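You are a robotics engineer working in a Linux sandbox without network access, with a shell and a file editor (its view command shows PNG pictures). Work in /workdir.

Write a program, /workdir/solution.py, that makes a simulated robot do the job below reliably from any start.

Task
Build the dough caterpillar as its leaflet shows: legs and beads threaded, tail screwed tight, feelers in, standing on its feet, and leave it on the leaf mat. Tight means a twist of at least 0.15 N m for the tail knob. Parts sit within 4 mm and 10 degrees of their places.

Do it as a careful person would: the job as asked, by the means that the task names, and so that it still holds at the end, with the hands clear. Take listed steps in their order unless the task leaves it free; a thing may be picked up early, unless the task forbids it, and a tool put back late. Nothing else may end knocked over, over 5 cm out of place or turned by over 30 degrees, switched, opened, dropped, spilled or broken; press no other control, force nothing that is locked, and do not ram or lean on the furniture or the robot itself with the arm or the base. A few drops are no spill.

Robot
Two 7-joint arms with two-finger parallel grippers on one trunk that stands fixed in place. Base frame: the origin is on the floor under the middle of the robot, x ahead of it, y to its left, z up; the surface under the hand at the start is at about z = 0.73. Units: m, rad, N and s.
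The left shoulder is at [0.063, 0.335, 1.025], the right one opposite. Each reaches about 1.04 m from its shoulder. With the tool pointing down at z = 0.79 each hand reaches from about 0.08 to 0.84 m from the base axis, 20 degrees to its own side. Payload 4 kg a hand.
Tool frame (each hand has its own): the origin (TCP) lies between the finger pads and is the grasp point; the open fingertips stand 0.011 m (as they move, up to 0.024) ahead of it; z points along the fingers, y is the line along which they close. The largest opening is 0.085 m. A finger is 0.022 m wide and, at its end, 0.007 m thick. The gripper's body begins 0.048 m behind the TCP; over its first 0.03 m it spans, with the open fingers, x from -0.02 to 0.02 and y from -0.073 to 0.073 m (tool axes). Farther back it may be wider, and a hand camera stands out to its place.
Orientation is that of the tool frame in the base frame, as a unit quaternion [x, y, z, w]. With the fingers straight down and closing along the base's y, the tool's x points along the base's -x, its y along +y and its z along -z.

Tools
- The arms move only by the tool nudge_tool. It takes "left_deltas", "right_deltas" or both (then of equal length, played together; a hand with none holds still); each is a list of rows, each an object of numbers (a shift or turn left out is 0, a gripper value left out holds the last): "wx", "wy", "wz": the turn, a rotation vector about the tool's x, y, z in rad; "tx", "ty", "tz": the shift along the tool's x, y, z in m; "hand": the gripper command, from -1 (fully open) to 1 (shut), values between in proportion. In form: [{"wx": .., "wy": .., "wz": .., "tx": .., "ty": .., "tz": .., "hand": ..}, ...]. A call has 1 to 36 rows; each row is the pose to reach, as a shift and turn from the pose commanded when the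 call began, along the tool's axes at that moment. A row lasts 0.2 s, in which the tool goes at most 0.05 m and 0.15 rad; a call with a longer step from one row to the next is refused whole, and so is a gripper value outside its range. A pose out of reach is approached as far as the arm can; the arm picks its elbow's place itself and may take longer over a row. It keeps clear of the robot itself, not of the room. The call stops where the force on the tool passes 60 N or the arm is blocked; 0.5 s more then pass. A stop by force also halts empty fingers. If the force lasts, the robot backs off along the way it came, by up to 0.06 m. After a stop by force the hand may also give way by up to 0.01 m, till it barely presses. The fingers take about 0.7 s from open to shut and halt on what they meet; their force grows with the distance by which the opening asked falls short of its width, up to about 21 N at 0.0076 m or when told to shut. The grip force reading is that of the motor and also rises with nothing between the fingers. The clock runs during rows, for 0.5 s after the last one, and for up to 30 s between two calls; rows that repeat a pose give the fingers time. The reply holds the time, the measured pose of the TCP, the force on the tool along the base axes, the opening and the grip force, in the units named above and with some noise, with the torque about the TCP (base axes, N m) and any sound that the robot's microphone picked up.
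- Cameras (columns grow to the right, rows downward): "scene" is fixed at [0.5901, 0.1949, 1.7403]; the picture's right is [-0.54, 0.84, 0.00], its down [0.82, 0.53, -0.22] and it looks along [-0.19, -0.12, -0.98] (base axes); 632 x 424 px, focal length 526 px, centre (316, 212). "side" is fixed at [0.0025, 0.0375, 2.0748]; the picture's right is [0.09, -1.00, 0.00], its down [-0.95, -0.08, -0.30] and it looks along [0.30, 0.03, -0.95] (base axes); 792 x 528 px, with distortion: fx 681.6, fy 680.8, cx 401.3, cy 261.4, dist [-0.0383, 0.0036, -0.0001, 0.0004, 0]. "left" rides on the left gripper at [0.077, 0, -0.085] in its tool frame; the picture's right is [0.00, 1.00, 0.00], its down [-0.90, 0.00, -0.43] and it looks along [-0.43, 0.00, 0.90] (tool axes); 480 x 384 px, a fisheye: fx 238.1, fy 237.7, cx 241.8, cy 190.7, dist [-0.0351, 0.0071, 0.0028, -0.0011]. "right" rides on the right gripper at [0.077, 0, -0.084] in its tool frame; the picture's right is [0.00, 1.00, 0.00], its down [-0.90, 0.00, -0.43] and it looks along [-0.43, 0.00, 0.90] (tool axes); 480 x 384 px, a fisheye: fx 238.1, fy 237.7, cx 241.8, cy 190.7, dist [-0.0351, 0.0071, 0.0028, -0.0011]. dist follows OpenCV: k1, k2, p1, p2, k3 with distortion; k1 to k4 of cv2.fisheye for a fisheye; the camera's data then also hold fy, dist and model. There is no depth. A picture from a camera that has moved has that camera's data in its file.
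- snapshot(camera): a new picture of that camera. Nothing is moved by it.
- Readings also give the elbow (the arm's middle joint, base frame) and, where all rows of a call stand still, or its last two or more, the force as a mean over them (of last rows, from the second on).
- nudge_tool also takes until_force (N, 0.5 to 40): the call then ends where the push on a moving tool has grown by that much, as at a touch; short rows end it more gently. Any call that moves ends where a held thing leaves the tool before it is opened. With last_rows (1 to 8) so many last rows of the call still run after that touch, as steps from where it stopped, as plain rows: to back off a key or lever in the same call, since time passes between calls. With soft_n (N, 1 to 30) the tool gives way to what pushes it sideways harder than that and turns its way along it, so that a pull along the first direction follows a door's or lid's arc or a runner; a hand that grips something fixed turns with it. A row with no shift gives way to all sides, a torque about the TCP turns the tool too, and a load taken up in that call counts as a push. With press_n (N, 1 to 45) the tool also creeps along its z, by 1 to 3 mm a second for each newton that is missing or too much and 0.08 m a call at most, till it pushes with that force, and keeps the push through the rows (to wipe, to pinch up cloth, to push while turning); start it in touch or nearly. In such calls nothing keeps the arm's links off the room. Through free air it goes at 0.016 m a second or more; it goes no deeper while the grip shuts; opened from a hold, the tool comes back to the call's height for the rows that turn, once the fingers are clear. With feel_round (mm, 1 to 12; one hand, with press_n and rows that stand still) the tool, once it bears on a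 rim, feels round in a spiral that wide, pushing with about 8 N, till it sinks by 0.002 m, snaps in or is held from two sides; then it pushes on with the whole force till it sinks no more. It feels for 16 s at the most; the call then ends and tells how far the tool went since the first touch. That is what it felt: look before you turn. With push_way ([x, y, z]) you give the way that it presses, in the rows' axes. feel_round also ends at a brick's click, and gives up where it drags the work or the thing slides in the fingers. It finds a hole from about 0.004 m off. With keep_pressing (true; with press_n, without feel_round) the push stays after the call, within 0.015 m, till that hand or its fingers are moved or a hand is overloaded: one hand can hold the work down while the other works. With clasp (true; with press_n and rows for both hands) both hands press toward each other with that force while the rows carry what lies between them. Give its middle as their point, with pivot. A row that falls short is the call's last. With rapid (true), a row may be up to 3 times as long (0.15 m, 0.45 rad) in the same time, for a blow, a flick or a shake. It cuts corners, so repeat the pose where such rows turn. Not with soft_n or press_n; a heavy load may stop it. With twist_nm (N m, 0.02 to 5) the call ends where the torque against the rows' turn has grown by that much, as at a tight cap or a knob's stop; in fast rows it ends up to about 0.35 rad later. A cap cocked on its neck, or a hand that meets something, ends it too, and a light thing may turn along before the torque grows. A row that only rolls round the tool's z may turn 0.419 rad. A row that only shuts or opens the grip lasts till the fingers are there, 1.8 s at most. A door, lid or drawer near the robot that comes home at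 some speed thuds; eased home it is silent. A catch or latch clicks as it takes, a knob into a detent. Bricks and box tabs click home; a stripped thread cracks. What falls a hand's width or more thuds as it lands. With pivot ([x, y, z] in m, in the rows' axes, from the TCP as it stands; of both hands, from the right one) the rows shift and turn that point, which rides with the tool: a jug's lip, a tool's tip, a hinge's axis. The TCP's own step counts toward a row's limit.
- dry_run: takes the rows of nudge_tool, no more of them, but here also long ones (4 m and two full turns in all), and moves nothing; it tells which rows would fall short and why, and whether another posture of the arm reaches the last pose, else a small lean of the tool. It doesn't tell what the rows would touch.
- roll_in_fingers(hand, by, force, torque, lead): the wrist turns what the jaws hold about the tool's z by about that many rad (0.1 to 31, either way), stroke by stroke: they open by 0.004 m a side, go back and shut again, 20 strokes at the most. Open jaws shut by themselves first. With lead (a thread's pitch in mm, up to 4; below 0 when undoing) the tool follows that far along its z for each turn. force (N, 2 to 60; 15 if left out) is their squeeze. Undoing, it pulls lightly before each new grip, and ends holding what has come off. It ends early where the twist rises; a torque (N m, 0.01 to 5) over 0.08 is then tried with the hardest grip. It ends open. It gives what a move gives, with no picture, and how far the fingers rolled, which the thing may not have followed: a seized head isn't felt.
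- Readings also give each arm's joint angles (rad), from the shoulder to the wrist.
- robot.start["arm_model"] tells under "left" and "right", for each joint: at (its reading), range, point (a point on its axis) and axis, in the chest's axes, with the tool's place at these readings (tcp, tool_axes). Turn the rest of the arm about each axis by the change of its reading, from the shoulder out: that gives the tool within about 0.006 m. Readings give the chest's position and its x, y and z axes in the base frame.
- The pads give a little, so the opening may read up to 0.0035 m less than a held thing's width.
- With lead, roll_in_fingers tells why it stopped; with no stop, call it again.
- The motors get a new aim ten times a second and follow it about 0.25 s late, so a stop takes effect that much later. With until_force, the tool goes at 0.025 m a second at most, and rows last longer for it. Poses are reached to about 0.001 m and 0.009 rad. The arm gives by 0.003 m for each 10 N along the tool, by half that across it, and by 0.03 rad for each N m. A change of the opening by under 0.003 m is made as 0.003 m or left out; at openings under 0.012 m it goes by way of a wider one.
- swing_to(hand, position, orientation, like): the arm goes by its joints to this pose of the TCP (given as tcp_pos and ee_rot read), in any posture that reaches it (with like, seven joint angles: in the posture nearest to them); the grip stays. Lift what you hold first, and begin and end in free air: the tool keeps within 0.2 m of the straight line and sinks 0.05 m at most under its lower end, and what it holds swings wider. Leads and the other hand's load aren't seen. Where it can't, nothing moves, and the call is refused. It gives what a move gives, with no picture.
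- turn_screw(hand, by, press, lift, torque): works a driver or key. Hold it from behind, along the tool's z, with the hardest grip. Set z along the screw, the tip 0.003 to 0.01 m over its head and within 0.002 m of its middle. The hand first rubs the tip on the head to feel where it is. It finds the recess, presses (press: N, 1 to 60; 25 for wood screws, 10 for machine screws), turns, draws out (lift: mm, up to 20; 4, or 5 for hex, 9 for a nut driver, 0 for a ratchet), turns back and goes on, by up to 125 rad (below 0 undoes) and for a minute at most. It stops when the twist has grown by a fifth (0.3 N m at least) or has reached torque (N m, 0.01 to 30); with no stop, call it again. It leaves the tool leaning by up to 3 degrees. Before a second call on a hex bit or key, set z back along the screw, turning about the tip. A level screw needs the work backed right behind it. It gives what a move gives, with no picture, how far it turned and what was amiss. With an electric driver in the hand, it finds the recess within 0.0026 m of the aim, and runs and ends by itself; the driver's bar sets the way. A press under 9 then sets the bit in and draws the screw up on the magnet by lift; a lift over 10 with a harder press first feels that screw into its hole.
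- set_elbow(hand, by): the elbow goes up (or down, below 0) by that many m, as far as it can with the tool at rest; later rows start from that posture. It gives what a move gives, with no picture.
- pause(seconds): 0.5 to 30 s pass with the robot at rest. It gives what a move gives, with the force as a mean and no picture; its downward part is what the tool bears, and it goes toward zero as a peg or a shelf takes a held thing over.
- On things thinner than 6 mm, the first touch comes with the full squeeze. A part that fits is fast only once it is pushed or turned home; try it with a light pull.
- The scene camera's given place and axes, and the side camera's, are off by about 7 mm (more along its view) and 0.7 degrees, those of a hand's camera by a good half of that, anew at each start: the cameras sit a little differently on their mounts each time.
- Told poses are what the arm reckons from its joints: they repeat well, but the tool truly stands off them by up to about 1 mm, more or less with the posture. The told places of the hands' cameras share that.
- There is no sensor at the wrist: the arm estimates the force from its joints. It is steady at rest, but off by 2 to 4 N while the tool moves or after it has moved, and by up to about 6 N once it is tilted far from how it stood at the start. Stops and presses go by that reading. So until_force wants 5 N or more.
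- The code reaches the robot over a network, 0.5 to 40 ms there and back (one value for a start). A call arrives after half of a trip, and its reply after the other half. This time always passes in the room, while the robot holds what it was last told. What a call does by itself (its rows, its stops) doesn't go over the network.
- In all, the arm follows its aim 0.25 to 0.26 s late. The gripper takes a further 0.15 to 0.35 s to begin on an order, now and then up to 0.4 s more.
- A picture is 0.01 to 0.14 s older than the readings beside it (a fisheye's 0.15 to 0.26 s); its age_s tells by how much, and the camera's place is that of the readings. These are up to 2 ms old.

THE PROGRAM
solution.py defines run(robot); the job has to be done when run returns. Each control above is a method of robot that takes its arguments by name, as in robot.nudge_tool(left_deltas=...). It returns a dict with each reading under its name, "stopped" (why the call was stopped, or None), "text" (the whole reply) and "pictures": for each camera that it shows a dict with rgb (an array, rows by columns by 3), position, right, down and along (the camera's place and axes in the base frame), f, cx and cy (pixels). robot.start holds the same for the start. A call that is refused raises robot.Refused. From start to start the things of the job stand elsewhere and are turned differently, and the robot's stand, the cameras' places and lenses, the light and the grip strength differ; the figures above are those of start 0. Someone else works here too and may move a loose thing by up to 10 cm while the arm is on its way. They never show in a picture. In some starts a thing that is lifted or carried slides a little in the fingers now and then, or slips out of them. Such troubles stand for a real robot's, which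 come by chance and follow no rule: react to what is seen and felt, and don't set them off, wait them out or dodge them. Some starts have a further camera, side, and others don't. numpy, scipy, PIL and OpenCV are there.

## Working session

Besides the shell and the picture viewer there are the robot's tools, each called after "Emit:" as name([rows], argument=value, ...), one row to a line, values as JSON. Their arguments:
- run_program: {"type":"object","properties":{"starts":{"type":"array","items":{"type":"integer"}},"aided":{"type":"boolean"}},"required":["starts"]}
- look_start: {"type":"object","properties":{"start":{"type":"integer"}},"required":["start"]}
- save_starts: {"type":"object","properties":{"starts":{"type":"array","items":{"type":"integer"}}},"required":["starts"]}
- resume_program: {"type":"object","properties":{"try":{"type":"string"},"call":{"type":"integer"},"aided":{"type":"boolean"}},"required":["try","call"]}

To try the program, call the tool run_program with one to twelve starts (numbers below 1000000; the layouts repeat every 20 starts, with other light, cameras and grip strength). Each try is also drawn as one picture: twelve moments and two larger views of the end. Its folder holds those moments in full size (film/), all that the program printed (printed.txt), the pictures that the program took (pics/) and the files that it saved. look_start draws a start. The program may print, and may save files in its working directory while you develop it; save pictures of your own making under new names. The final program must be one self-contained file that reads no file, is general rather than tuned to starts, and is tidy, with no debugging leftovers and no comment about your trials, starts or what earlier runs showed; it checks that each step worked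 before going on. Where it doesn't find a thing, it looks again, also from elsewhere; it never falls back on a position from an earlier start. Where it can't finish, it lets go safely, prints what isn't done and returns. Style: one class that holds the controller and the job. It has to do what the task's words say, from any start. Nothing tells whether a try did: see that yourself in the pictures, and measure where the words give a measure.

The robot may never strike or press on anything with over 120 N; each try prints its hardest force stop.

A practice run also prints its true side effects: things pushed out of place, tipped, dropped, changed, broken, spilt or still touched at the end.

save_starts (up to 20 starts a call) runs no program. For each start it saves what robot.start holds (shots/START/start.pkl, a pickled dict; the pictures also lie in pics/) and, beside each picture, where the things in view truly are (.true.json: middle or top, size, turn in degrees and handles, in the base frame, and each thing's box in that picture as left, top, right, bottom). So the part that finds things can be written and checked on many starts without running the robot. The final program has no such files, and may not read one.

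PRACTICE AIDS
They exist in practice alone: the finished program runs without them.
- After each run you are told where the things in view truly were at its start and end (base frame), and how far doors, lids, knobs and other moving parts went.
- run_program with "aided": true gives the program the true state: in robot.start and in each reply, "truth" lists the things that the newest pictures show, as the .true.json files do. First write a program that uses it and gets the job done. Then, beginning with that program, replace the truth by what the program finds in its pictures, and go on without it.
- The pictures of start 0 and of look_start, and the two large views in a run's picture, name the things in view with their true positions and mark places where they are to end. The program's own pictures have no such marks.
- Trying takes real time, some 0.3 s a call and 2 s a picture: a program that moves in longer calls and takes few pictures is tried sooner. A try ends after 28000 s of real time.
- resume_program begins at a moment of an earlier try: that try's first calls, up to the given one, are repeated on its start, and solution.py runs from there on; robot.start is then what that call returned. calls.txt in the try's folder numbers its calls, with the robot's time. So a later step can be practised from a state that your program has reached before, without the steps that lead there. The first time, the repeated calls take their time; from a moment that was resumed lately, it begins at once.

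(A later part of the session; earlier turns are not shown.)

```bash
cd /workdir; cat src/a_geometry.py src/b_shapes.py; awk 'length>100{print FILENAME":"FNR": "length}' src/*.py; cat dev/d2.py
```

```text
"""Builds the dough caterpillar of the leaflet and leaves it standing on the leaf mat.

The head is stood on the mat with its rod up, the legs and beads are threaded from above, and
the tail knob is screwed on while the other hand holds a leg. The caterpillar is then tipped
onto its feet and gets its feelers. Everything is found with the two hand cameras, by fitting
the outlines of the parts to the edges in the pictures.
"""
from itertools import product
from types import SimpleNamespace as Record

import cv2
import numpy as np
from numpy.linalg import inv, norm
from scipy.spatial.transform import Rotation

MM = 0.001
DEG = np.pi / 180
UP = np.array([0.0, 0.0, 1.0])
HANDS = ("left", "right")
TABLE = 0.73
MAT, MAT_TOP = (0.2, 0.4), TABLE + 2 * MM
LEAFLET_WIDTH, LEAFLET_HEIGHT, LEAFLET_SLOPE, LEAFLET_MARGIN = 0.42, 0.265, 0.72, 0.015
TURNS = np.arange(0, 360, 30) * DEG


# ------------------------------------------------------------------ poses, as 4 x 4 matrices

def frame(position=(0, 0, 0), turn=(0, 0, 0)):
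    """The pose with that position and rotation vector; stacks of them give stacks."""
    position, turn = np.broadcast_arrays(np.asarray(position, float), np.asarray(turn, float))
    pose = np.zeros(turn.shape[:-1] + (4, 4))
    matrices = Rotation.from_rotvec(turn.reshape(-1, 3).copy()).as_matrix()
    pose[..., :3, :3] = matrices.reshape(turn.shape + (3,))
    pose[..., :3, 3] = position
    pose[..., 3, 3] = 1
    return pose


def origin(pose):
    return pose[..., :3, 3]


def turn_of(pose):
    turns = Rotation.from_matrix(pose[..., :3, :3].reshape(-1, 3, 3)).as_rotvec()
    return turns.reshape(pose.shape[:-2] + (3,))


def apply(pose, points):
    return points @ np.swapaxes(pose[..., :3, :3], -1, -2) + pose[..., None, :3, 3]


def moved(pose, shift):
    return frame(shift) @ pose


def placed(pose, position):
    return moved(pose, position - origin(pose))


def at_height(pose, z):
    return moved(pose, np.multiply.outer(z - pose[..., 2, 3], UP))


def upright(position, yaw=0.0):
    return frame(position, np.multiply.outer(yaw, UP))


def aim(position, heading, lean=0.0):
    """A tool pose, fingers down, that leans them toward the heading and its camera away."""
    return upright(position, heading) @ frame(turn=(0, np.pi - lean, 0))


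def tipped(position, heading, tilt=np.pi / 2):
    """The pose of a part whose z is tipped toward the heading; lying flat, its x points down."""
    return upright(position, heading) @ frame(turn=(0, tilt, 0))


def heading_of(pose):
    """The heading with which aim, upright or tipped makes a pose."""
    return np.arctan2(-pose[..., 0, 1], pose[..., 1, 1])


def level_axes(pose):
    return upright((0, 0, 0), heading_of(pose))[:3, :3]


def stands(pose):
    return abs(pose[2, 2]) > 0.9


def toward(heading):
    return np.array([np.cos(heading), np.sin(heading), 0.0])


def wrap(angle):
    return (angle + np.pi) % (2 * np.pi) - np.pi


def unit(vectors):
    return vectors / np.maximum(norm(vectors, axis=-1, keepdims=True), 1e-12)


def apart(one, other):
    """The level distance between two poses."""
    return norm((origin(one) - origin(other))[..., :2], axis=-1)


def between(start, end, swing, share):
    """The pose a share of the way along a straight move that swings so far about the vertical."""
    rest = turn_of(inv(start) @ upright((0, 0, 0), -swing) @ end)
    pose = upright((0, 0, 0), swing * share) @ start @ frame(turn=rest * share)
    return placed(pose, origin(start) + (origin(end) - origin(start)) * share)


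def difference(one, other):
    """How far two poses are apart, and by what angle."""
    step = inv(one) @ other
    return norm(origin(step)), norm(turn_of(step))


# ------------------------------------------------------------------ the parts

# A shape is a list of convex pieces. Each has a mix of red, green and blue that reads higher
# inside its outline than outside. A piece that is `facing` somewhere is a hole in a surface.
MIX = {"blue": (-1, 0, 1), "orange": (1, 0, -1), "red": (1, -1, 0), "purple": (0, -3, 2.4),
       "pale": (0, 0, 2), "cream": (1, -2, 1), "wood": (2, 0, -2), "brown": (0.7, -1.9, 0),
       "dark": (-0.4, -0.5, -0.3), "dark blue": (0, -0.5, -1), "dark orange": (-1, -0.3, 0),
       "dark red": (-1.2, 0, 0)}
# Hue in degrees, saturation and brightness, each from and to, with the table taken for white.
COLOURS = {"blue": (180, 230, 0.45, 1, 0.2, 2), "orange": (18, 55, 0.6, 1, 0.4, 2),
           "red": (-25, 15, 0.52, 1, 0.25, 2), "purple": (240, 300, 0.28, 1, 0.2, 2),
           "brown": (-25, 32, 0.1, 0.6, 0.17, 0.72), "green": (80, 160, 0.09, 1, 0.3, 2),
           "wood": (10, 50, 0.2, 0.6, 0.45, 1.1)}


def piece(points, colour=None, facing=None):
    mix = None if colour is None else np.array(MIX[colour], float)
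    return Record(points=np.asarray(points, float) * MM, mix=mix, facing=facing)


def lathe(profile, sides=36):
    angles = np.arange(sides) * 2 * np.pi / sides
    return np.array([(r * np.cos(a), r * np.sin(a), z) for r, z in profile for a in angles])


def ball(radius, half_length, centre=0.0):
    angles = np.linspace(-1, 1, 13) * np.arcsin(half_length / radius)
    return lathe(zip(radius * np.cos(angles), centre + radius * np.sin(angles)))


def box(xs, ys, zs):
    return np.array([(x, y, z) for x in xs for y in ys for z in zs], float)


def plate(corners, side=1):
    return np.array([(x, side * y, z) for x, y in corners for z in (-5, 5)], float)


def posed(shape, pose):
    return [Record(points=apply(pose, each.points), mix=each.mix,
                   facing=None if each.facing is None else pose[:3, :3] @ each.facing)
            for each in shape]


def bead(colour):
    bores = [piece(lathe([(6.9, 16 * end)]), f"dark {colour}", end * UP) for end in (1, -1)]
    return [piece(ball(22.1, 18), colour)] + bores


def feeler(length):
    return [piece(ball(7.5, 7.5), "red"),
            piece(lathe([(3, 0), (3, 2.5 - length), (2, -length)], 16), "wood")]


def rod(start, colour="wood"):
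    """The rod, from so many mm above the head's middle up to its tip."""
    shaft = [piece(box((-4.5, 4.5), (-4.5, 4.5), (start, 224)), colour)] if start < 224 else []
    return shaft + [piece(lathe([(3.6, max(start, 224)), (3.6, 243), (2.8, 244)], 16), colour)]


# Each part's z runs along the rod, toward the tail, and its x toward the feet.
HUB = [(-14, 8.5), (-8.8, 14), (4.9, 14), (14, 4)]
SHANK = [(4.9, 14), (25.3, 21.8), (34, 21.8), (34, 11.5), (14, 4), (4.9, 4)]
TOE = [(25.3, 21.8), (27.2, 29), (31.5, 29), (34, 26), (34, 21.8)]
LEG = ([piece(np.r_[plate(HUB), plate(HUB, -1)], "brown")]
       + [piece(plate(corners, side), "brown") for corners in (SHANK, TOE) for side in (1, -1)]
       + [piece(box((-4.8, 4.8), (-4.8, 4.8), [5 * end]), "dark", end * UP) for end in (1, -1)])
KNOB = [piece(lathe([(15, -17), (16, -3.5), (14, 3), (10, 8), (6.7, 13), (1.5, 16)]), "purple")]
STICK = 51.5 * MM                      # from the middle of a feeler's ball to its foot
FEELER = feeler(51.5)
HEAD_BACK, ROD_TIP = 21 * MM, 244 * MM  # along the rod, from the middle of the head
HOLES = np.array([(-24.3, 11.35, -1.2), (-24.3, -11.35, -1.2)]) * MM
HOLE_DEPTH = 17 * MM
MOUTHS = [piece([hole + (side * 0.467 * y, y, z) for y, z, _ in lathe([(3.4, 0)], 16)], "dark",
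                unit(hole)) for hole, side in zip(HOLES / MM, (1, -1))]
HEAD = [piece(ball(27, 21), "cream")] + MOUTHS
BLOCK = [piece(box((-21, 69), (-20, 20), (-56.5, -34.5)), "wood")]   # about one of its feelers
# The open gripper as its own camera sees it: pad, finger, knuckle, links and palm, in tool axes.
GRIPPER = [piece(np.multiply(corners, (1, side, 1)), "dark") for side in (1, -1) for corners in (
    [(11.4, 48.5, -1.6), (11.3, 48.6, 6.2), (9.9, 41.6, 8.1), (-10.1, 42.3, 9.3),
     (-9.5, 41.8, -27)],
    [(7.7, 55.2, -25.1), (7.5, 55.3, -1.9), (7.4, 53.4, 3.1)],
    [(11.8, 56.3, -36), (12.9, 54.5, -32.9), (12.6, 52.5, -30.1)],
    [(8.1, 67.3, -35.3), (7.3, 60.9, -32.4)],
    [(12.6, 69.6, -66.7), (12.4, 73.1, -41.3), (12.4, 72.5, -38.7), (12.6, 70.2, -36.5),
     (13.1, 65.7, -35.9), (11.4, 62.3, -37.6)],
    [(-10.6, 61, -41.5), (-11, 58.2, -65.4)],
    [(17.9, 29.3, -67.7), (17.5, 40, -55.4), (17.5, 31.3, -47.7), (18.1, 20.7, -60)],
    [(8.8, 23.6, -56.4), (9, 20.1, -53.1), (8.9, 16.2, -51.2)],
    [(11.1, 16.3, -49.7), (11, 7.8, -49.7), (10.8, 3.8, -50.7)])]


SPINS, FLIP = upright((0, 0, 0), TURNS), frame(turn=(np.pi, 0, 0))


def kind_of_part(shape, colour, symmetries, ways, sway=(1, 6), soft=False, **measures):
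    """A kind of part; its symmetries are the turns after which it is the same.

    It is put in place in one of so many ways round, and may be seen to sway in the fingers by
    so many degrees about its x and y. Its measures, in mm: its radius and height; the height of
    its middle with its z upright and level; the least and greatest width of its patch of colour;
    the opening with which the fingers come, what they shut to, and the least that they read with
    it gripped.
    """
    return Record(shape=shape, colour=colour, symmetries=symmetries, round=len(symmetries) > 2,
                  ways=SPINS[::len(SPINS) // ways], sway=sway, soft=soft,
                  **{name: np.multiply(value, MM) for name, value in measures.items()})


# A bead is soft and a firm grip narrows its bore, so it is held lightly and square to the rod.
PARTS = {
    "leg": kind_of_part(LEG, "brown", np.array([np.eye(4), FLIP]), 1, radius=32, height=10,
                        standing=5, lying=34, patch=(20, 53), opening=48, squeeze=0, gripped=25),
    "knob": kind_of_part(KNOB, "purple", SPINS, 12, radius=17, height=33,
                         standing=17, lying=16, patch=(24, 50), opening=55, squeeze=0, gripped=28),
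    "feeler": kind_of_part(FEELER, "red", SPINS, 12, (4, 6), radius=9, height=64, standing=56.5,
                           lying=7.5, patch=(7, 23), opening=35, squeeze=9, gripped=11),
    **{colour: kind_of_part(bead(colour), colour, np.r_[SPINS, SPINS @ FLIP], 4, (1, 0.3), True,
                            radius=23, height=40, standing=18, lying=22, patch=(31, 50),
                            opening=64, squeeze=39.5, gripped=35)
       for colour in ("blue", "orange", "red")}}
ORDER = ("leg", "blue", "orange", "leg", "red", "blue", "leg", "orange", "knob")
LENGTHS = np.array([2 * PARTS[kind].standing for kind in ORDER])
TOPS = HEAD_BACK + np.r_[0, np.cumsum(LENGTHS)]    # where so many parts end, from the head's middle
PLACES = frame(np.outer(TOPS[:-1] + LENGTHS / 2, UP))
WAIST, LEGS_ON = PLACES[3], 7          # the middle leg, and the count of parts with the last one
STANDING, LYING = MAT_TOP + HEAD_BACK, MAT_TOP + 34 * MM   # the height of the head's middle


def body_shape(count):
    """The head and its rod with so many parts on it."""
    return HEAD + rod(21) + [each for kind, place in zip(ORDER[:count], PLACES)
                             for each in posed(PARTS[kind].shape, place) if each.facing is None]
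src/c_seeing.py:165: 101
src/d_finding.py:56: 101
src/d_finding.py:57: 104
src/f_control.py:60: 101
src/f_control.py:63: 102
src/f_control.py:142: 104
src/f_control.py:333: 101
src/f_control.py:404: 102
src/f_control.py:406: 102
src/f_control.py:446: 101
src/g_job.py:5: 102
src/g_job.py:30: 103
src/g_job.py:164: 102
src/g_job.py:213: 101
import pickle as _pk, time as _time, inspect as _insp, traceback as _tb
_LOG=open('log.txt','w')
np.set_printoptions(precision=2,suppress=True,linewidth=220)
def _six(F): return np.r_[origin(F)/MM,turn_of(F)/DEG].round(1)
def log(*a): print(*a,file=_LOG,flush=True)
def _callers(n=3):
    names=[f.function for f in _insp.stack(0)[2:9] if not f.function.startswith('<') and f.function not in('look','call','play','move','wrapped')]
    return '<'.join(names[:n])
_fit=fit
def fit(views,shape,guess,slack,*a,**k):
    pose,score=_fit(views,shape,guess,slack,*a,**k)
    c=_insp.currentframe().f_back.f_code.co_name
    if c in('pick_up','find_top','face_work','find_holes'):
        log(f'      fit {c} score {score:.2f} shift {(origin(pose)-origin(guess))/MM} turn {turn_of(pose@inv(guess))/DEG} -> {origin(pose)/MM}')
    if c=='look_at_load' and slack[0]<0.5: DEV.steady=score
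    return pose,score
_is=is_there
def is_there(views,part,pose):
    p,score=_fit(views,part.shape,pose,(1,1,2,1,1,2),(3,2)); cov=[cover(v,posed(part.shape,p),part.colour) for v in views]
    r=_is(views,part,pose)
    if r or score>0.3 or min(cov)>0.3: log(f'      is_there {part.colour} z {pose[2,3]:.3f} score {score:.2f} cover {np.array(cov)} dz {(p[2,3]-pose[2,3])/MM:.1f} {r}')
    return r
_hf=has_feeler
def has_feeler(views,place):
    pose,score=_fit(views,feeler(34),place,(4,4,2,8,8,.1)); r=_hf(views,place)
    if score>0.25: log(f'      has_feeler score {score:.2f} off {origin(inv(place)@pose)/MM} cover {np.array([cover(v,posed(FEELER[:1],pose),"red") for v in views])} {r}')
    return r
_fp=find_parts
def find_parts(views,kind,*a):
    r=_fp(views,kind,*a); log(f'      find_parts {kind} {len(views)} views:',[(_six(p)[:2].tolist(),round(heading_of(p)/DEG),'up' if stands(p) else 'LYING') for p in r]); return r
class Dev(Builder):
    n=0; ncall=0; weak=0
    def t(self): return f"[{self.readings['t']:.0f}s c{self.ncall}]"
    def call(self,name,**k):
        self.ncall+=1
        super().call(name,**k); r=self.readings
        if r['stopped'] or name not in('nudge_tool','pause'):
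            h=k.get('hand') or ('left' if 'left_deltas' in k else 'right')
            extra=[l for l in r['text'].split('\n') if l.startswith(('fingers','strokes','stopped','sound'))]
            log('     ',self.t(),name,_callers(2),h,r[h+'_tcp_pos'],'F',r[h+'_contact_force'],'w',r[h+'_gripper_width'],[e[:110] for e in extra])
        if name=='set_elbow': log('      elbows',r['left_elbow'],r['right_elbow'])
        if r['left_elbow'][1]>0.392: log('      ELBOW',self.t(),_callers(2),r['left_elbow'])
        for l in r['text'].split('\n'):
            if 'sound' in l.lower() or 'heard' in l.lower(): log('      SOUND',self.t(),l)
    def play(self,hand,steps,**o):
        wanted=self.aims[hand]@frame(steps[-1][:3],steps[-1][3:])
        r=super().play(hand,steps,**o); e=inv(wanted)@self.tool(hand)
        if r=='done' and (norm(origin(e))>1.5*MM or norm(turn_of(e))>1*DEG): log('      off',self.t(),_callers(2),hand,_six(e),'q',self.joints(hand)[0])
        return r
    def grip(self,hand,opening):
        super().grip(hand,opening)
        if self.opening(hand)>opening+0.0005 and opening<0.08: log('      grip',self.t(),hand,_callers(1),round(opening,4),'->',self.opening(hand),self.readings[hand+'_finger_force'])
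    def grip_force(self,hand):
        f=super().grip_force(hand); log('      force',self.t(),hand,round(f,2),self.opening(hand)); return f
    def state(self): return {k:v for k,v in vars(self).items() if k not in('robot','views','readings')}
    def look(self,hand):
        self.call("pause", seconds=0.5)
        r=self.robot.snapshot(camera=hand); p=r['pictures'][hand]; tag=_callers(2); self.ncall+=1
        q=dict(p); q['rgb']=cv2.imencode('.png',p['rgb'])[1]
        _pk.dump((q,{k:v for k,v in self.readings.items() if k!='pictures'},r.get('truth'),self.state()),open(f'snap_{self.n:03d}_{hand}_{tag.replace("<","-")}.pkl','wb'))
        log(f'    look {self.n}',self.t(),hand,tag); self.n+=1; self.truth=r.get('truth')
        return make_view(p, self.tool(hand), self.opening(hand), self.mounts.get(hand))
    def look_at_load(self,load,*a):
        before=load.held; v=super().look_at_load(load,*a); self.last_load=load
        log('      held %.2f'%self.steady,_six(load.grip@load.held),'change',_six(inv(before)@load.held),'w',self.opening(load.hand),self.true_off(self.tool(load.hand)@load.held,load.part)); return v
    def true_off(self,pose,part):
        if not self.truth: return ''
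        c=(pose@frame({'brown':(0.01,0,0)}.get(part.colour,(0,0,-0.0215) if part is PARTS['feeler'] else (0,0,0))))[:3,3]
        t=min((t for t in self.truth if 'centre' in t),key=lambda t:norm(np.array(t['centre'])-c))
        return f"true-est {(np.array(t['centre'])-c)/MM} tilt {t.get('tilt')} yaw {t['yaw']} vs {heading_of(pose)/DEG:.0f}"
    def plan(self,errand,poses):
        p=super().plan(errand,poses); G=p.pose@p.grip
        log(f"    plan {errand.kind} {p.hand} cost {p.cost:.1f} toll {p.toll:.1f} from {origin(p.pose)[:2]/MM} heading {heading_of(G)/DEG:.0f} lean {np.arccos(-G[2,2])/DEG:.0f} to {origin(p.end)/MM} heading {heading_of(p.end@p.grip)/DEG:.0f} {'high' if p.route[0][2,3]>1 else ''}"); return p
    def find_turn(self,hand):
        super().find_turn(hand); log('      turn',round(heading_of(self.body)/DEG,1),[(t['centre'],t['yaw']) for t in self.truth or [] if 'head' in t['name']])
    def survey(self):
        super().survey()
        log('SURVEY',self.t(),_time.strftime('%H:%M:%S'),'count',self.count,'body',origin(self.body)/MM,round(heading_of(self.body)/DEG,1),'squared',self.squared,'tight',self.tight,'feelers',self.feelers,'mat',_six(self.mat)[[0,1,5]],'leaflet',round((self.leaflet.low[1]+self.leaflet.high[1])/2,3),'next',[n for n,_ in self.steps_left()[:1]])
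        if self.count>=7 and self.truth: log('        truth',[(t['name'][:5],[round(c*1000) for c in t['centre']],t['yaw'],t.get('tilt',0)) for t in self.truth if 'centre' in t and any(k in t['name'] for k in('head','leg','knob'))])
        self.surveys=getattr(self,'surveys',0)+1; key=(self.count,self.squared,self.tight,len(self.feelers),stands(self.body))
        self.same=self.same+1 if key==getattr(self,'key',0) else 0; self.key=key
        if self.same>MAX_SAME: _print('stuck'); raise SystemExit
        _pk.dump(self.state(),open(f'state_{self.ncall:04d}.pkl','wb'))
_print=print
def print(*a,**k):
    if 'file' in k: return _print(*a,**k)
    _print(DEV.t(),*a); log('PRINT',DEV.t(),*a)
    if str(a[0]).startswith('Setback'):
        log(''.join(_tb.format_exc().splitlines(True)[-14:-1:1]) if 0 else [f.name for f in _tb.extract_tb(__import__('sys').exc_info()[2])])
        DEV.setbacks+=1
        if DEV.setbacks>=MAX_SETBACKS: raise SystemExit
MAX_SETBACKS=14
MAX_SAME=5
RESUME=None
def run(robot):
    global DEV
    if RESUME and robot.start['t']>1:
        state=_pk.loads(RESUME); DEV=Dev.__new__(Dev); vars(DEV).update(state); DEV.robot=robot; DEV.readings=robot.start; DEV.views=[]
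    else: DEV=Dev(robot)
    DEV.setbacks=0; DEV.truth=None
    try: DEV.build()
    except SystemExit: _print('given up')
    log('END',DEV.t(),_time.strftime('%H:%M:%S'))
```

```bash
cd /workdir; cat src/c_seeing.py src/d_finding.py src/e_arms.py
```

```text
# ------------------------------------------------------------------ pictures

def make_view(picture, tool, opening, mount=None):
    """A hand camera's picture, white-balanced on its bright parts, with the camera's pose.

    mount is the camera's pose in the tool's frame, and the told one where it is left out.
    """
    rgb = picture["rgb"].astype(np.float32)
    brightness = rgb.sum(axis=2)
    low, high = np.percentile(brightness, (60, 90))
    white = np.median(rgb[(brightness >= low) & (brightness <= high)], axis=0)
    axes = np.column_stack([picture[axis] for axis in ("right", "down", "along")])
    told = frame(picture["position"], Rotation.from_matrix(axes).as_rotvec())
    return Record(rgb=cv2.GaussianBlur(rgb / np.maximum(white, 1), (0, 0), 0.6), tool=tool,
                  pose=told if mount is None else tool @ mount, dist=np.array(picture["dist"]),
                  focal=np.array([picture["f"], picture["fy"]]),
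                  centre=np.array([picture["cx"], picture["cy"]]),
                  blanks=posed(fingers(opening), tool))


def fingers(opening):
    """Blank pieces for what the hand hides in its own picture."""
    half = opening / 2 / MM
    tip = 24 - 13 * (half / 42.5) ** 3
    blocks = [box((-11, 11), (half, half + 8), (tip - 38, tip)),
              box((-8, 8), (half, half + 14), (tip - 45, tip - 6)),
              np.r_[box((-14, 19), (half + 1, half + 30), [tip - 42]),
                    box((-19, 19), (0, 62), [-80]), box([-19], (0, 40), [-48])]]
    return [piece(block * (1, side, 1)) for block in blocks for side in (1, -1)]


def hiding(view, shape):
    """The view with whatever a posed shape covers left out."""
    blanks = [piece(each.points / MM) for each in shape
              if each.facing is None and apply(inv(view.pose), each.points)[:, 2].max() > 0]
    return Record(**{**vars(view), "blanks": view.blanks + blanks})


def from_tool(view):
    """The view in the frame of the tool that took it."""
    back = inv(view.tool)
    return Record(**{**vars(view), "pose": back @ view.pose, "blanks": posed(view.blanks, back)})


def stretch(view, angle):
    return np.polyval(np.r_[view.dist[::-1], 1], np.minimum(angle, np.pi / 2) ** 2)


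def project(view, points):
    local = (points - origin(view.pose)) @ view.pose[:3, :3]
    angle = np.arctan2(norm(local[..., :2], axis=-1), local[..., 2])[..., None]
    return unit(local[..., :2]) * angle * stretch(view, angle) * view.focal + view.centre


def sight(view, pixels):
    """The directions, in the base frame, in which those pixels look."""
    offset = (pixels - view.centre) / view.focal
    angle = radius = norm(offset, axis=-1, keepdims=True)
    for _ in range(6):
        angle = radius / stretch(view, angle)
    return np.concatenate([unit(offset) * np.sin(angle), np.cos(angle)], -1) @ view.pose[:3, :3].T


def in_picture(view, pixels, margin=6):
    size = np.array(view.rgb.shape[1::-1])
    return (((pixels > margin) & (pixels < size - margin)).all(axis=-1)
            & (norm(pixels - view.centre, axis=-1) < 0.53 * size[0] - margin))


def sample(view, pixels):
    pixels = pixels.astype(np.float32)
    return cv2.remap(view.rgb, pixels[..., 0], pixels[..., 1], cv2.INTER_LINEAR)


def coloured(rgb, colour):
    hue, saturation, value = np.moveaxis(cv2.cvtColor(rgb, cv2.COLOR_RGB2HSV), -1, 0)
    first, last, pale, full, dark, bright = COLOURS[colour]
    return (((hue - first) % 360 < last - first) & (saturation > pale) & (saturation <= full)
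            & (value > dark) & (value < bright))


def patch_of(view, rays, z):
    """The points where those lines of sight meet the level z, their middle and their width."""
    ranges = (z - view.pose[2, 3]) / rays[:, 2]
    points = origin(view.pose) + rays * ranges[:, None]
    return Record(points=points, middle=points.mean(axis=0),
                  width=2 * np.sqrt((ranges ** 2).sum() / view.focal.prod() / np.pi))


def patches(view, colour, z, widest=np.inf):
    """The patches of a colour at the level z; one too wide is taken for two that touch."""
    mask = cv2.morphologyEx(coloured(view.rgb, colour).astype(np.uint8), cv2.MORPH_OPEN,
                            np.ones((3, 3), np.uint8))
    for blank in view.blanks:
        cv2.fillConvexPoly(mask, cv2.convexHull(project(view, blank.points).astype(np.int32)), 0)
    count, labels = cv2.connectedComponents(mask)
    found = []
    for label in range(1, count):
        rays = sight(view, np.argwhere(labels == label)[:, ::-1])
        if len(rays) >= 9 and rays[:, 2].max() < -0.15:
            lengthwise = (rays - rays.mean(axis=0)) @ np.linalg.eigh(np.cov(rays.T))[1][:, -1]
            halves = (lengthwise > 0) & (patch_of(view, rays, z).width > widest)
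            found += [patch_of(view, rays[halves == half], z) for half in set(halves)]
    return found


def outline(view, shape, spacing=2.5):
    """Points along the outline of a posed shape: in space, in the picture, normal and mix."""
    eye = origin(view.pose)
    shape = [each for each in shape if each.facing is None
             or each.facing @ unit(eye - each.points.mean(axis=0)) > 0.35]
    middles = [each.points.mean(axis=0) for each in shape if each.mix is not None]
    if not middles:
        return np.split(np.zeros((0, 10)), (3, 5, 7), axis=1)
    ahead = unit(unit(middles - eye).sum(axis=0))
    across = unit(np.cross(ahead, view.pose[:3, 1]))
    axes = np.column_stack([across, np.cross(ahead, across), ahead])
    hulls, rims = [], []
    for each in shape:
        local = (each.points - eye) @ axes
        flat = local[:, :2] / np.maximum(local[:, 2:], 0.1 * norm(local, axis=1, keepdims=True))
        order = cv2.convexHull(flat.astype(np.float32), returnPoints=False)[:, 0]
        order = np.r_[order, order[0]]
        outward = unit(np.diff(flat[order], axis=0)[:, ::-1] * (1, -1))
        if each.facing is None:
            hulls.append((each, outward, (outward * flat[order[1:]]).sum(axis=1)))
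        if each.mix is not None:
            rims.append((each, each.points[order], outward))
    found = []
    for each, corners, outward in rims:
        angles = norm(np.diff(unit(corners - eye), axis=0), axis=1)
        lengths = np.r_[0, np.cumsum(angles)] * view.focal[0]
        marks = np.arange(spacing / 2, lengths[-1], spacing)
        side = np.searchsorted(lengths, marks) - 1
        share = (marks - lengths[side]) / np.diff(lengths)[side]
        ranges = norm(corners - eye, axis=1)
        share = share * ranges[side] / (share * ranges[side] + (1 - share) * ranges[side + 1])
        points = corners[side] + (corners[side + 1] - corners[side]) * share[:, None]
        local = (points - eye) @ axes
        beyond = local[:, :2] / local[:, 2:] + outward[side] * 1.5 / view.focal[0]
        pixels = project(view, points)
        keep = in_picture(view, pixels)
        for other, normals, limits in hulls:
            if other is not each and (each.facing is None or other.mix is None):
                keep &= (beyond @ normals.T > limits).any(axis=1)
        along = unit(project(view, points + unit(np.diff(corners, axis=0))[side] * 1e-5) - pixels)
        found.append(np.c_[points, pixels, along[:, ::-1] * (1, -1),
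                           np.tile(each.mix, (len(points), 1))][keep])
    return np.split(np.concatenate(found), (3, 5, 7), axis=1)


def edges(view, pixels, normals, mixes, reach):
    """How far along each normal the picture's edge lies, and how much that finding counts."""
    steps = np.arange(-reach - 1.5, reach + 1.6, 0.5)
    colours = sample(view, pixels[:, None] + normals[:, None] * steps[:, None])
    profile = (colours * mixes[:, None]).sum(axis=2)
    fall, steps = profile[:, :-4] - profile[:, 4:], steps[2:-2]
    left, middle, right = fall[:, :-2], fall[:, 1:-1], fall[:, 2:]
    peaks = np.where((middle >= left) & (middle >= right), middle, 0)
    best = np.argmax(peaks / (1 + (steps[1:-1] / reach) ** 2), axis=1)
    left, middle, right, peak = (row[np.arange(len(best)), best]
                                 for row in (left, middle, right, peaks))
    offsets = steps[1:-1][best] + 0.25 * (right - left) / np.maximum(2 * middle - left - right, 1e-6)
    return np.where(peak > 0, offsets, 0), np.clip((peak - 0.04) / 0.08, 0, 1)


def fit(views, shape, guess, slack, reaches=(8, 5, 3, 2, 2), axes=np.eye(3), give=MM):
    """The pose near a guess at which a shape's outline lies on the edges in the pictures.

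    slack is the uncertainty of the guess along and about the axes, in mm and degrees; the
    shape may also swell a little. Returns the pose and the share of the outline that the
    pictures bear out.
    """
    scale = np.r_[np.multiply(slack, np.repeat((MM, DEG), 3)), 0.4]
    change, pose, score = np.zeros(7), guess, 0.0
    for reach in reaches:
        slopes, gaps, weights = [], [], []
        for view in views:
            points, pixels, normals, mixes = outline(view, posed(shape, pose) + view.blanks)
            if len(points):
                offsets, counts = edges(view, pixels, normals, mixes, reach)
                pull = ((project(view, points + axes.T[:, None] * 1e-5) - pixels) * normals).sum(2)
                twist = np.cross((points - origin(pose)) @ axes, pull.T)
                swell = 1 + give * view.focal[0] / norm(points - origin(view.pose), axis=1)
                slopes.append(np.c_[pull.T / 1e-5, twist / 1e-5, swell] * scale)
                gaps.append(offsets - change[6] * scale[6] * swell)
                weights.append(counts)
        if sum(map(len, gaps)) < 7:
            return guess, 0.0
        slopes, gaps, weights = (np.concatenate(rows) for rows in (slopes, gaps, weights))
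        step = np.zeros(7)
        for tolerance in (reach, reach / 2, reach / 4, reach / 4):
            trust = weights / (1 + ((gaps - slopes @ step) / tolerance) ** 2) ** 2
            step = np.linalg.solve(slopes.T * trust @ slopes + np.eye(7),
                                   slopes.T * trust @ gaps - change)
        change += step
        score = np.mean(weights * np.exp(-(gaps - slopes @ step) ** 2))
        shift, turn = (change * scale)[:6].reshape(2, 3) @ axes.T
        pose = placed(frame(turn=turn) @ guess, origin(guess) + shift)
    return pose, score


def evidence(view, shape, pose, score):
    """How much a fit counts for: a long outline that is borne out tells more than a short one."""
    return len(outline(view, posed(shape, pose) + view.blanks)[0]) * score ** 2


def cover(view, shape, colour, inset=2):
    """The share of a posed shape's outline that has the colour so many pixels inside it."""
    solid = [each for each in shape if each.facing is None]
    _, pixels, normals, _ = outline(view, solid + view.blanks)
    if len(pixels) < 6:
        return 0.0
    return coloured(sample(view, (pixels - inset * normals)[None]), colour).mean()


# ------------------------------------------------------------------ finding things

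def obstacle(xs, ys, zs, radius=0.0, slope=0.0, spots=()):
    """A box, given by ranges or single values, that is widened by the radius and may lean back.

    One that stands for a loose part has the spots where that part may be.
    """
    return Record(low=np.array([np.min(each) for each in (xs, ys, zs)]),
                  high=np.array([np.max(each) for each in (xs, ys, zs)]),
                  radius=radius, slope=slope, spots=spots)


def clearest(fits):
    return max(fits, key=lambda found: found[1], default=(None, 0.0))


def find_mount(view):
    """The camera's pose in the tool's frame, from the open gripper's outline, and the score."""
    view = from_tool(view)
    view.blanks = []
    seen, score = clearest(
        fit([view], posed(GRIPPER, inv(view.pose)), view.pose @ frame((0, 0, depth * MM)),
            (3, 3, 6, 0.4, 0.4, 0.4), (16, 12, 8, 5, 3, 2, 2, 2), view.pose[:3, :3], 0)
        for depth in (-8, -4, 0, 4, 8))
    return view.pose @ inv(seen) @ view.pose, score


def find_mat(views):
    """The middle of the mat, with y along its length and x away from the robot."""
    greens = [patch.points[:, :2] for view in views for patch in patches(view, "green", MAT_TOP)
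              if patch.width > 0.1]
    if not greens:
        return []
    hull = cv2.convexHull(np.concatenate(greens).astype(np.float32))
    shape = Record(**cv2.moments(hull))
    mat = upright((shape.m10 / shape.m00, shape.m01 / shape.m00, MAT_TOP),
                  np.arctan2(-2 * shape.mu11, shape.mu02 - shape.mu20) / 2)
    # In a glaring picture only the leaf shows, which is a little smaller than the mat.
    sides = np.ptp(hull[:, 0] @ mat[:2, :2], axis=0)
    return [mat] if np.allclose(sides, np.subtract(MAT, 0.015), atol=0.045) else []


def on_mat(mat, points, margin=0.0):
    return (abs(apply(inv(mat), points)[..., :2]) < np.divide(MAT, 2) - margin).all()


def find_leaflet(views, mat):
    """The leaflet as an obstacle: its print is the busiest stretch of the slope behind the mat."""
    foot, step = mat[0, 3] + MAT[0] / 2 + 0.025, 2 * MM
    ys, heights = np.meshgrid(np.arange(-0.4, 0.45, step), np.arange(0.02, 0.2, step))
    grid = np.stack([foot + LEAFLET_SLOPE * heights, ys, TABLE + heights], axis=-1)
    busy = sum((abs(np.gradient(sample(view, project(view, grid)).sum(axis=2), axis=0)) > 0.08)
               .sum(axis=0) for view in views)
    middle = ys[0, np.argmax(np.convolve(busy, np.ones(int((LEAFLET_WIDTH - 0.02) / step)), "same"))]
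    return obstacle((foot - LEAFLET_MARGIN, 2), middle + np.array([-0.5, 0.5]) * (LEAFLET_WIDTH + 0.02),
                    (0, TABLE + LEAFLET_HEIGHT), slope=LEAFLET_SLOPE)


def is_print(leaflet, eye, point):
    """Whether a line of sight meets the leaflet before it gets to that point."""
    near, far = (x - leaflet.slope * (z - TABLE) - leaflet.low[0] - LEAFLET_MARGIN
                 for x, _, z in (eye, point))
    y = eye[1] + (point - eye)[1] * near / (near - far)
    return far > 0 and leaflet.low[1] < y < leaflet.high[1]


def find_column(views, count):
    """Where the colours of the standing rod, with so many parts on it, line up best."""
    bands = [(PARTS[kind].colour, place[2, 3]) for kind, place in zip(ORDER[:count], PLACES)]
    bands += [("wood", height) for height in np.arange(TOPS[count] + 10 * MM, ROD_TIP, 20 * MM)]
    grid = np.stack(np.meshgrid(np.arange(0.25, 0.8, 3 * MM), np.arange(-0.4, 0.45, 3 * MM),
                                STANDING), axis=-1)[:, :, 0]
    votes = sum(coloured(sample(view, project(view, grid + height * UP)), colour).astype(float)
                for colour, height in bands for view in views)
    return grid.reshape(-1, 3)[np.argmax(cv2.blur(votes, (3, 3)))]


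def body_guesses(views, count):
    """Poses that the head may have with so many parts on its rod, standing or lying."""
    yield from upright(find_column(views, count), TURNS if count else TURNS[:1])
    for view in views if count == len(ORDER) else ():
        for tail in sized_patches(view, PARTS["knob"], LYING):
            for middle in sized_patches(view, PARTS["red"], LYING):
                along = unit(tail.middle - middle.middle)
                yield tipped(tail.middle - PLACES[-1, 2, 3] * along, np.arctan2(along[1], along[0]))


def find_body(views, count, last):
    """The head's pose, with so many parts on its rod: where it last was, or else anywhere."""
    shape, slack = body_shape(count), (6, 6, 0.5, 0.1, 0.1, 6 if count else 0.1)
    expected = [] if last is None else last @ SPINS if count and stands(last) else [last]
    for guesses in (expected, body_guesses(views, count)):
        pose, score = clearest(fit(views, shape, guess, slack) for guess in guesses)
        if score > 0.5:
            return [pose]
    return []


def is_there(views, part, pose):
    """Whether the views show that part at that pose."""
    pose, score = fit(views, part.shape, pose, (1, 1, 2, 1, 1, 2), (3, 2))
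    shape = posed(part.shape, pose)
    return score > 0.4 and np.mean([cover(view, shape, part.colour) for view in views]) > 0.4


def has_feeler(views, place):
    """Whether the views show a feeler in that place, in which it may lean a little."""
    pose, score = fit(views, feeler(34), place, (4, 4, 2, 8, 8, 0.1))
    off, top = origin(inv(place) @ pose), posed(FEELER[:1], pose)
    return (score > 0.4 and norm(off[:2]) < 10 * MM and abs(off[2]) < 5 * MM
            and np.mean([cover(view, top, "red") for view in views]) > 0.4)


def sized_patches(view, part, z):
    return [patch for patch in patches(view, part.colour, z, part.patch[1])
            if part.patch[0] < patch.width < part.patch[1]]


def part_patches(view, part):
    """Where the patches that may be such a part put it: if it stands, and if it lies."""
    eye = origin(view.pose)
    farther = (eye[2] - TABLE - part.lying) / (eye[2] - TABLE - part.standing)
    return [(patch.middle, eye + farther * (patch.middle - eye))
            for patch in sized_patches(view, part, TABLE + part.standing)]


def part_guesses(view, kind, mat):
    """For each patch that may be such a part: the shapes and poses that it may have."""
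    part = PARTS[kind]
    for high, low in part_patches(view, part):
        if unit(origin(view.pose) - high)[2] < 0.5:
            continue
        high, low = np.array([high, low]) + (MAT_TOP - TABLE) * on_mat(mat, low[None]) * UP
        if kind == "leg":
            yield ([(LEG, upright(high - 10 * MM * toward(turn), turn)) for turn in TURNS]
                   + [(LEG, tipped(low, turn)) for turn in TURNS[:6]])
        elif kind == "feeler":
            yield ([(FEELER + BLOCK, upright(high, turn)) for turn in TURNS]
                   + [(FEELER, tipped(low, turn * DEG, 85 * DEG)) for turn in range(0, 360, 15)])
        else:
            yield ([(part.shape, upright(high))]
                   + [(part.shape, tipped(low, turn, tilt * DEG))
                      for turn in TURNS for tilt in (90, 55)[:1 + part.soft]])


def fit_loose(views, part, shape, guess, mm, degrees, reaches=(8, 5, 3, 2)):
    """Fits a part that rests on the table. A bead may rest on its round side at any tilt."""
    turn = 0.1 if part.round and stands(guess) and shape is part.shape else degrees
    slack = (mm, mm, 0.4, 0.1, turn if part.soft else 0.1, turn)
    return fit(views, shape, guess, slack, reaches, level_axes(guess))


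def find_parts(views, kind, mat, leaflet):
    """The poses of the loose parts of a kind that the views show."""
    part, found = PARTS[kind], []
    enough = 0.73 if part.soft else 0.6    # other roundish things can pass for a bead
    for view in views:
        for options in part_guesses(view, kind, mat):
            fits = [fit_loose([view], part, shape, guess, 8, 15) for shape, guess in options]
            # A lying part has fewer marks to match, so it has to fit by far the better.
            pose, score = clearest((pose, score * (1 if stands(pose) else 0.87))
                                   for pose, score in fits)
            if score > enough and not is_print(leaflet, origin(view.pose), origin(pose)):
                found.append((pose, score / norm(origin(pose) - origin(view.pose))))
    poses = []
    for pose, _ in sorted(found, key=lambda each: -each[1]):
        if all(apart(pose, other) > part.radius for other in poses):
            poses.append(pose)
    return poses


def find_obstacles(views):
    """Cylinders round all that may be a loose part."""
    found = []
    for view, part in product(views, PARTS.values()):
        for high, low in part_patches(view, part):
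            if all(norm((high - other.low)[:2]) > 10 * MM for other in found):
                found.append(obstacle(*high[:2], (0, TABLE + part.height), part.radius,
                                      spots=(high, low)))
    return found


# ------------------------------------------------------------------ the arms

JOINT_MARGINS = np.array([0.4, 0.3, 0.4, 0.25, 0.4, 0.25, 0.45])


def arm_model(start, hand):
    model, chest = start["arm_model"][hand], np.array(start["chest position"])
    turn = Rotation.from_matrix(np.transpose(model["tool_axes"])).as_rotvec()
    return Record(at=np.array(model["at"]), limits=np.transpose(model["range"]),
                  points=chest + model["point"], axes=unit(np.array(model["axis"])),
                  tool=frame(chest + model["tcp"], turn))


def forward(arm, joints):
    """For rows of joint angles: the tool's pose, and each axis as a point and a direction."""
    links = frame(arm.points, (joints - arm.at)[..., None] * arm.axes) @ frame(-arm.points)
    for joint in range(1, 7):
        links[:, joint] = links[:, joint - 1] @ links[:, joint]
    return (links[:, -1] @ arm.tool, apply(links, arm.points[:, None])[:, :, 0],
            (links[..., :3, :3] @ arm.axes[..., None])[..., 0])


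def follow(arm, joints, goals, steps=20):
    """Foresees straight moves from rows of joint angles to as many goals.

    Each move swings about the vertical by the way round that suits the arm better. Its strain
    is 0 for an arm at ease and 1 at a joint's limit.
    """
    count = len(joints)
    joints, goals = np.r_[joints, joints], np.r_[goals, goals]
    start = forward(arm, joints)[0]
    swing = wrap(heading_of(goals) - heading_of(start))
    swing[count:] -= np.copysign(2 * np.pi, swing[count:])
    strain, tools, bones = np.zeros(2 * count), [], []
    for share in np.minimum(np.arange(1, steps + 3) / steps, 1):
        tool, points, axes = forward(arm, joints)
        wanted = between(start, goals, swing, share)
        error = np.c_[origin(wanted) - origin(tool), turn_of(wanted @ inv(tool))]
        slopes = np.concatenate([np.cross(axes, origin(tool)[:, None] - points), axes], axis=2)
        damped = slopes.swapaxes(1, 2) @ slopes + 1e-4 * np.eye(6)
        joints = joints + (slopes @ np.linalg.solve(damped, error[..., None]))[..., 0]
        room = np.minimum(joints - arm.limits[0], arm.limits[1] - joints)
        straight_elbow, straight_wrist = 1.5 - joints[:, 3] / 0.4, 0.6 - abs(joints[:, 5]) / 0.6
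        strain = np.max([strain, (1 - room / JOINT_MARGINS).max(axis=1), straight_elbow,
                         straight_wrist], axis=0)
        tools.append(wanted)
        bones.append(points[:, 3:6])
    strain += norm(error[:, :3], axis=1) / 0.01
    effort = strain + 0.05 * abs(swing)
    rows = np.arange(count) + count * (effort[count:] + 0.2 < effort[:count])
    return Record(joints=joints[rows], swing=swing[rows], strain=strain[rows],
                  tools=np.stack(tools, axis=1)[rows], bones=np.stack(bones, axis=1)[rows])


def hand_balls(opening):
    """Balls that fill the hand from its fingertips to the wrist: x, y, z and radius."""
    half = opening / 2 / MM
    sides = [(x, half + 4, z, 6) for x in (-6, 6) for z in (17, 3)] + [
        (0, half + 8, -12, 12), (0, half + 14, -35, 18), (0, 50, -60, 24), (78, 8, -102, 27)]
    middle = [(0, 0, -72, 24), (-36, 0, -100, 26), (45, 0, -110, 25), (0, 0, -120, 42),
              (0, 0, -170, 45), (0, 0, -220, 48), (0, 0, -265, 50)]
    return np.r_[sides, np.multiply(sides, (1, -1, 1, 1)), middle] * MM


def foresee(arm, joints, route, opening, obstacles, taken=None):
    """The joint angles after rows of routes, and a cost for their strain and their nearness.

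    taken are the poses of the things that the routes are to pick up, which are no obstacles.
    """
    balls = hand_balls(opening)
    radii = np.r_[balls[:, 3], 0.095, 0.055, 0.055]   # with the elbow and the wrist's joints
    strain, cost, gaps = 0, 0, np.full((len(obstacles), len(joints)), np.inf)
    for goals in route:
        move = follow(arm, joints, goals)
        joints, strain = move.joints, np.maximum(strain, move.strain)
        cost += 0.06 * abs(move.swing) + norm(origin(goals) - origin(move.tools[:, 0]), axis=1)
        move.bones[:, :, 0, :2] -= 0.1 * move.tools[..., :2, 2]   # the elbow leans with the hand
        centres = np.concatenate([apply(move.tools, balls[:, :3]), move.bones], axis=2)
        for gap, each in zip(gaps, obstacles):
            sheared = centres - (centres[..., 2:] - TABLE) * (each.slope, 0, 0)
            outside = np.maximum(each.low - sheared, sheared - each.high)
            beside, beyond = norm(np.maximum(outside[..., :2], 0), axis=-1), outside[..., 2]
            beside += np.minimum(outside[..., :2].max(axis=-1), 0) - each.radius
            distance = (np.hypot(np.maximum(beside, 0), np.maximum(beyond, 0))
                        + np.minimum(np.maximum(beside, beyond), 0))
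            np.minimum(gap, (distance - radii).min(axis=(1, 2)), out=gap)
    for gap, each in zip(gaps, obstacles):
        for spot in () if taken is None else each.spots:
            gap[apart(taken, frame(spot)) < each.radius] = np.inf
        cost += 3 * np.maximum(1 - gap / 0.015, 0) ** 2
    return joints, cost + 4 * strain ** 2
```

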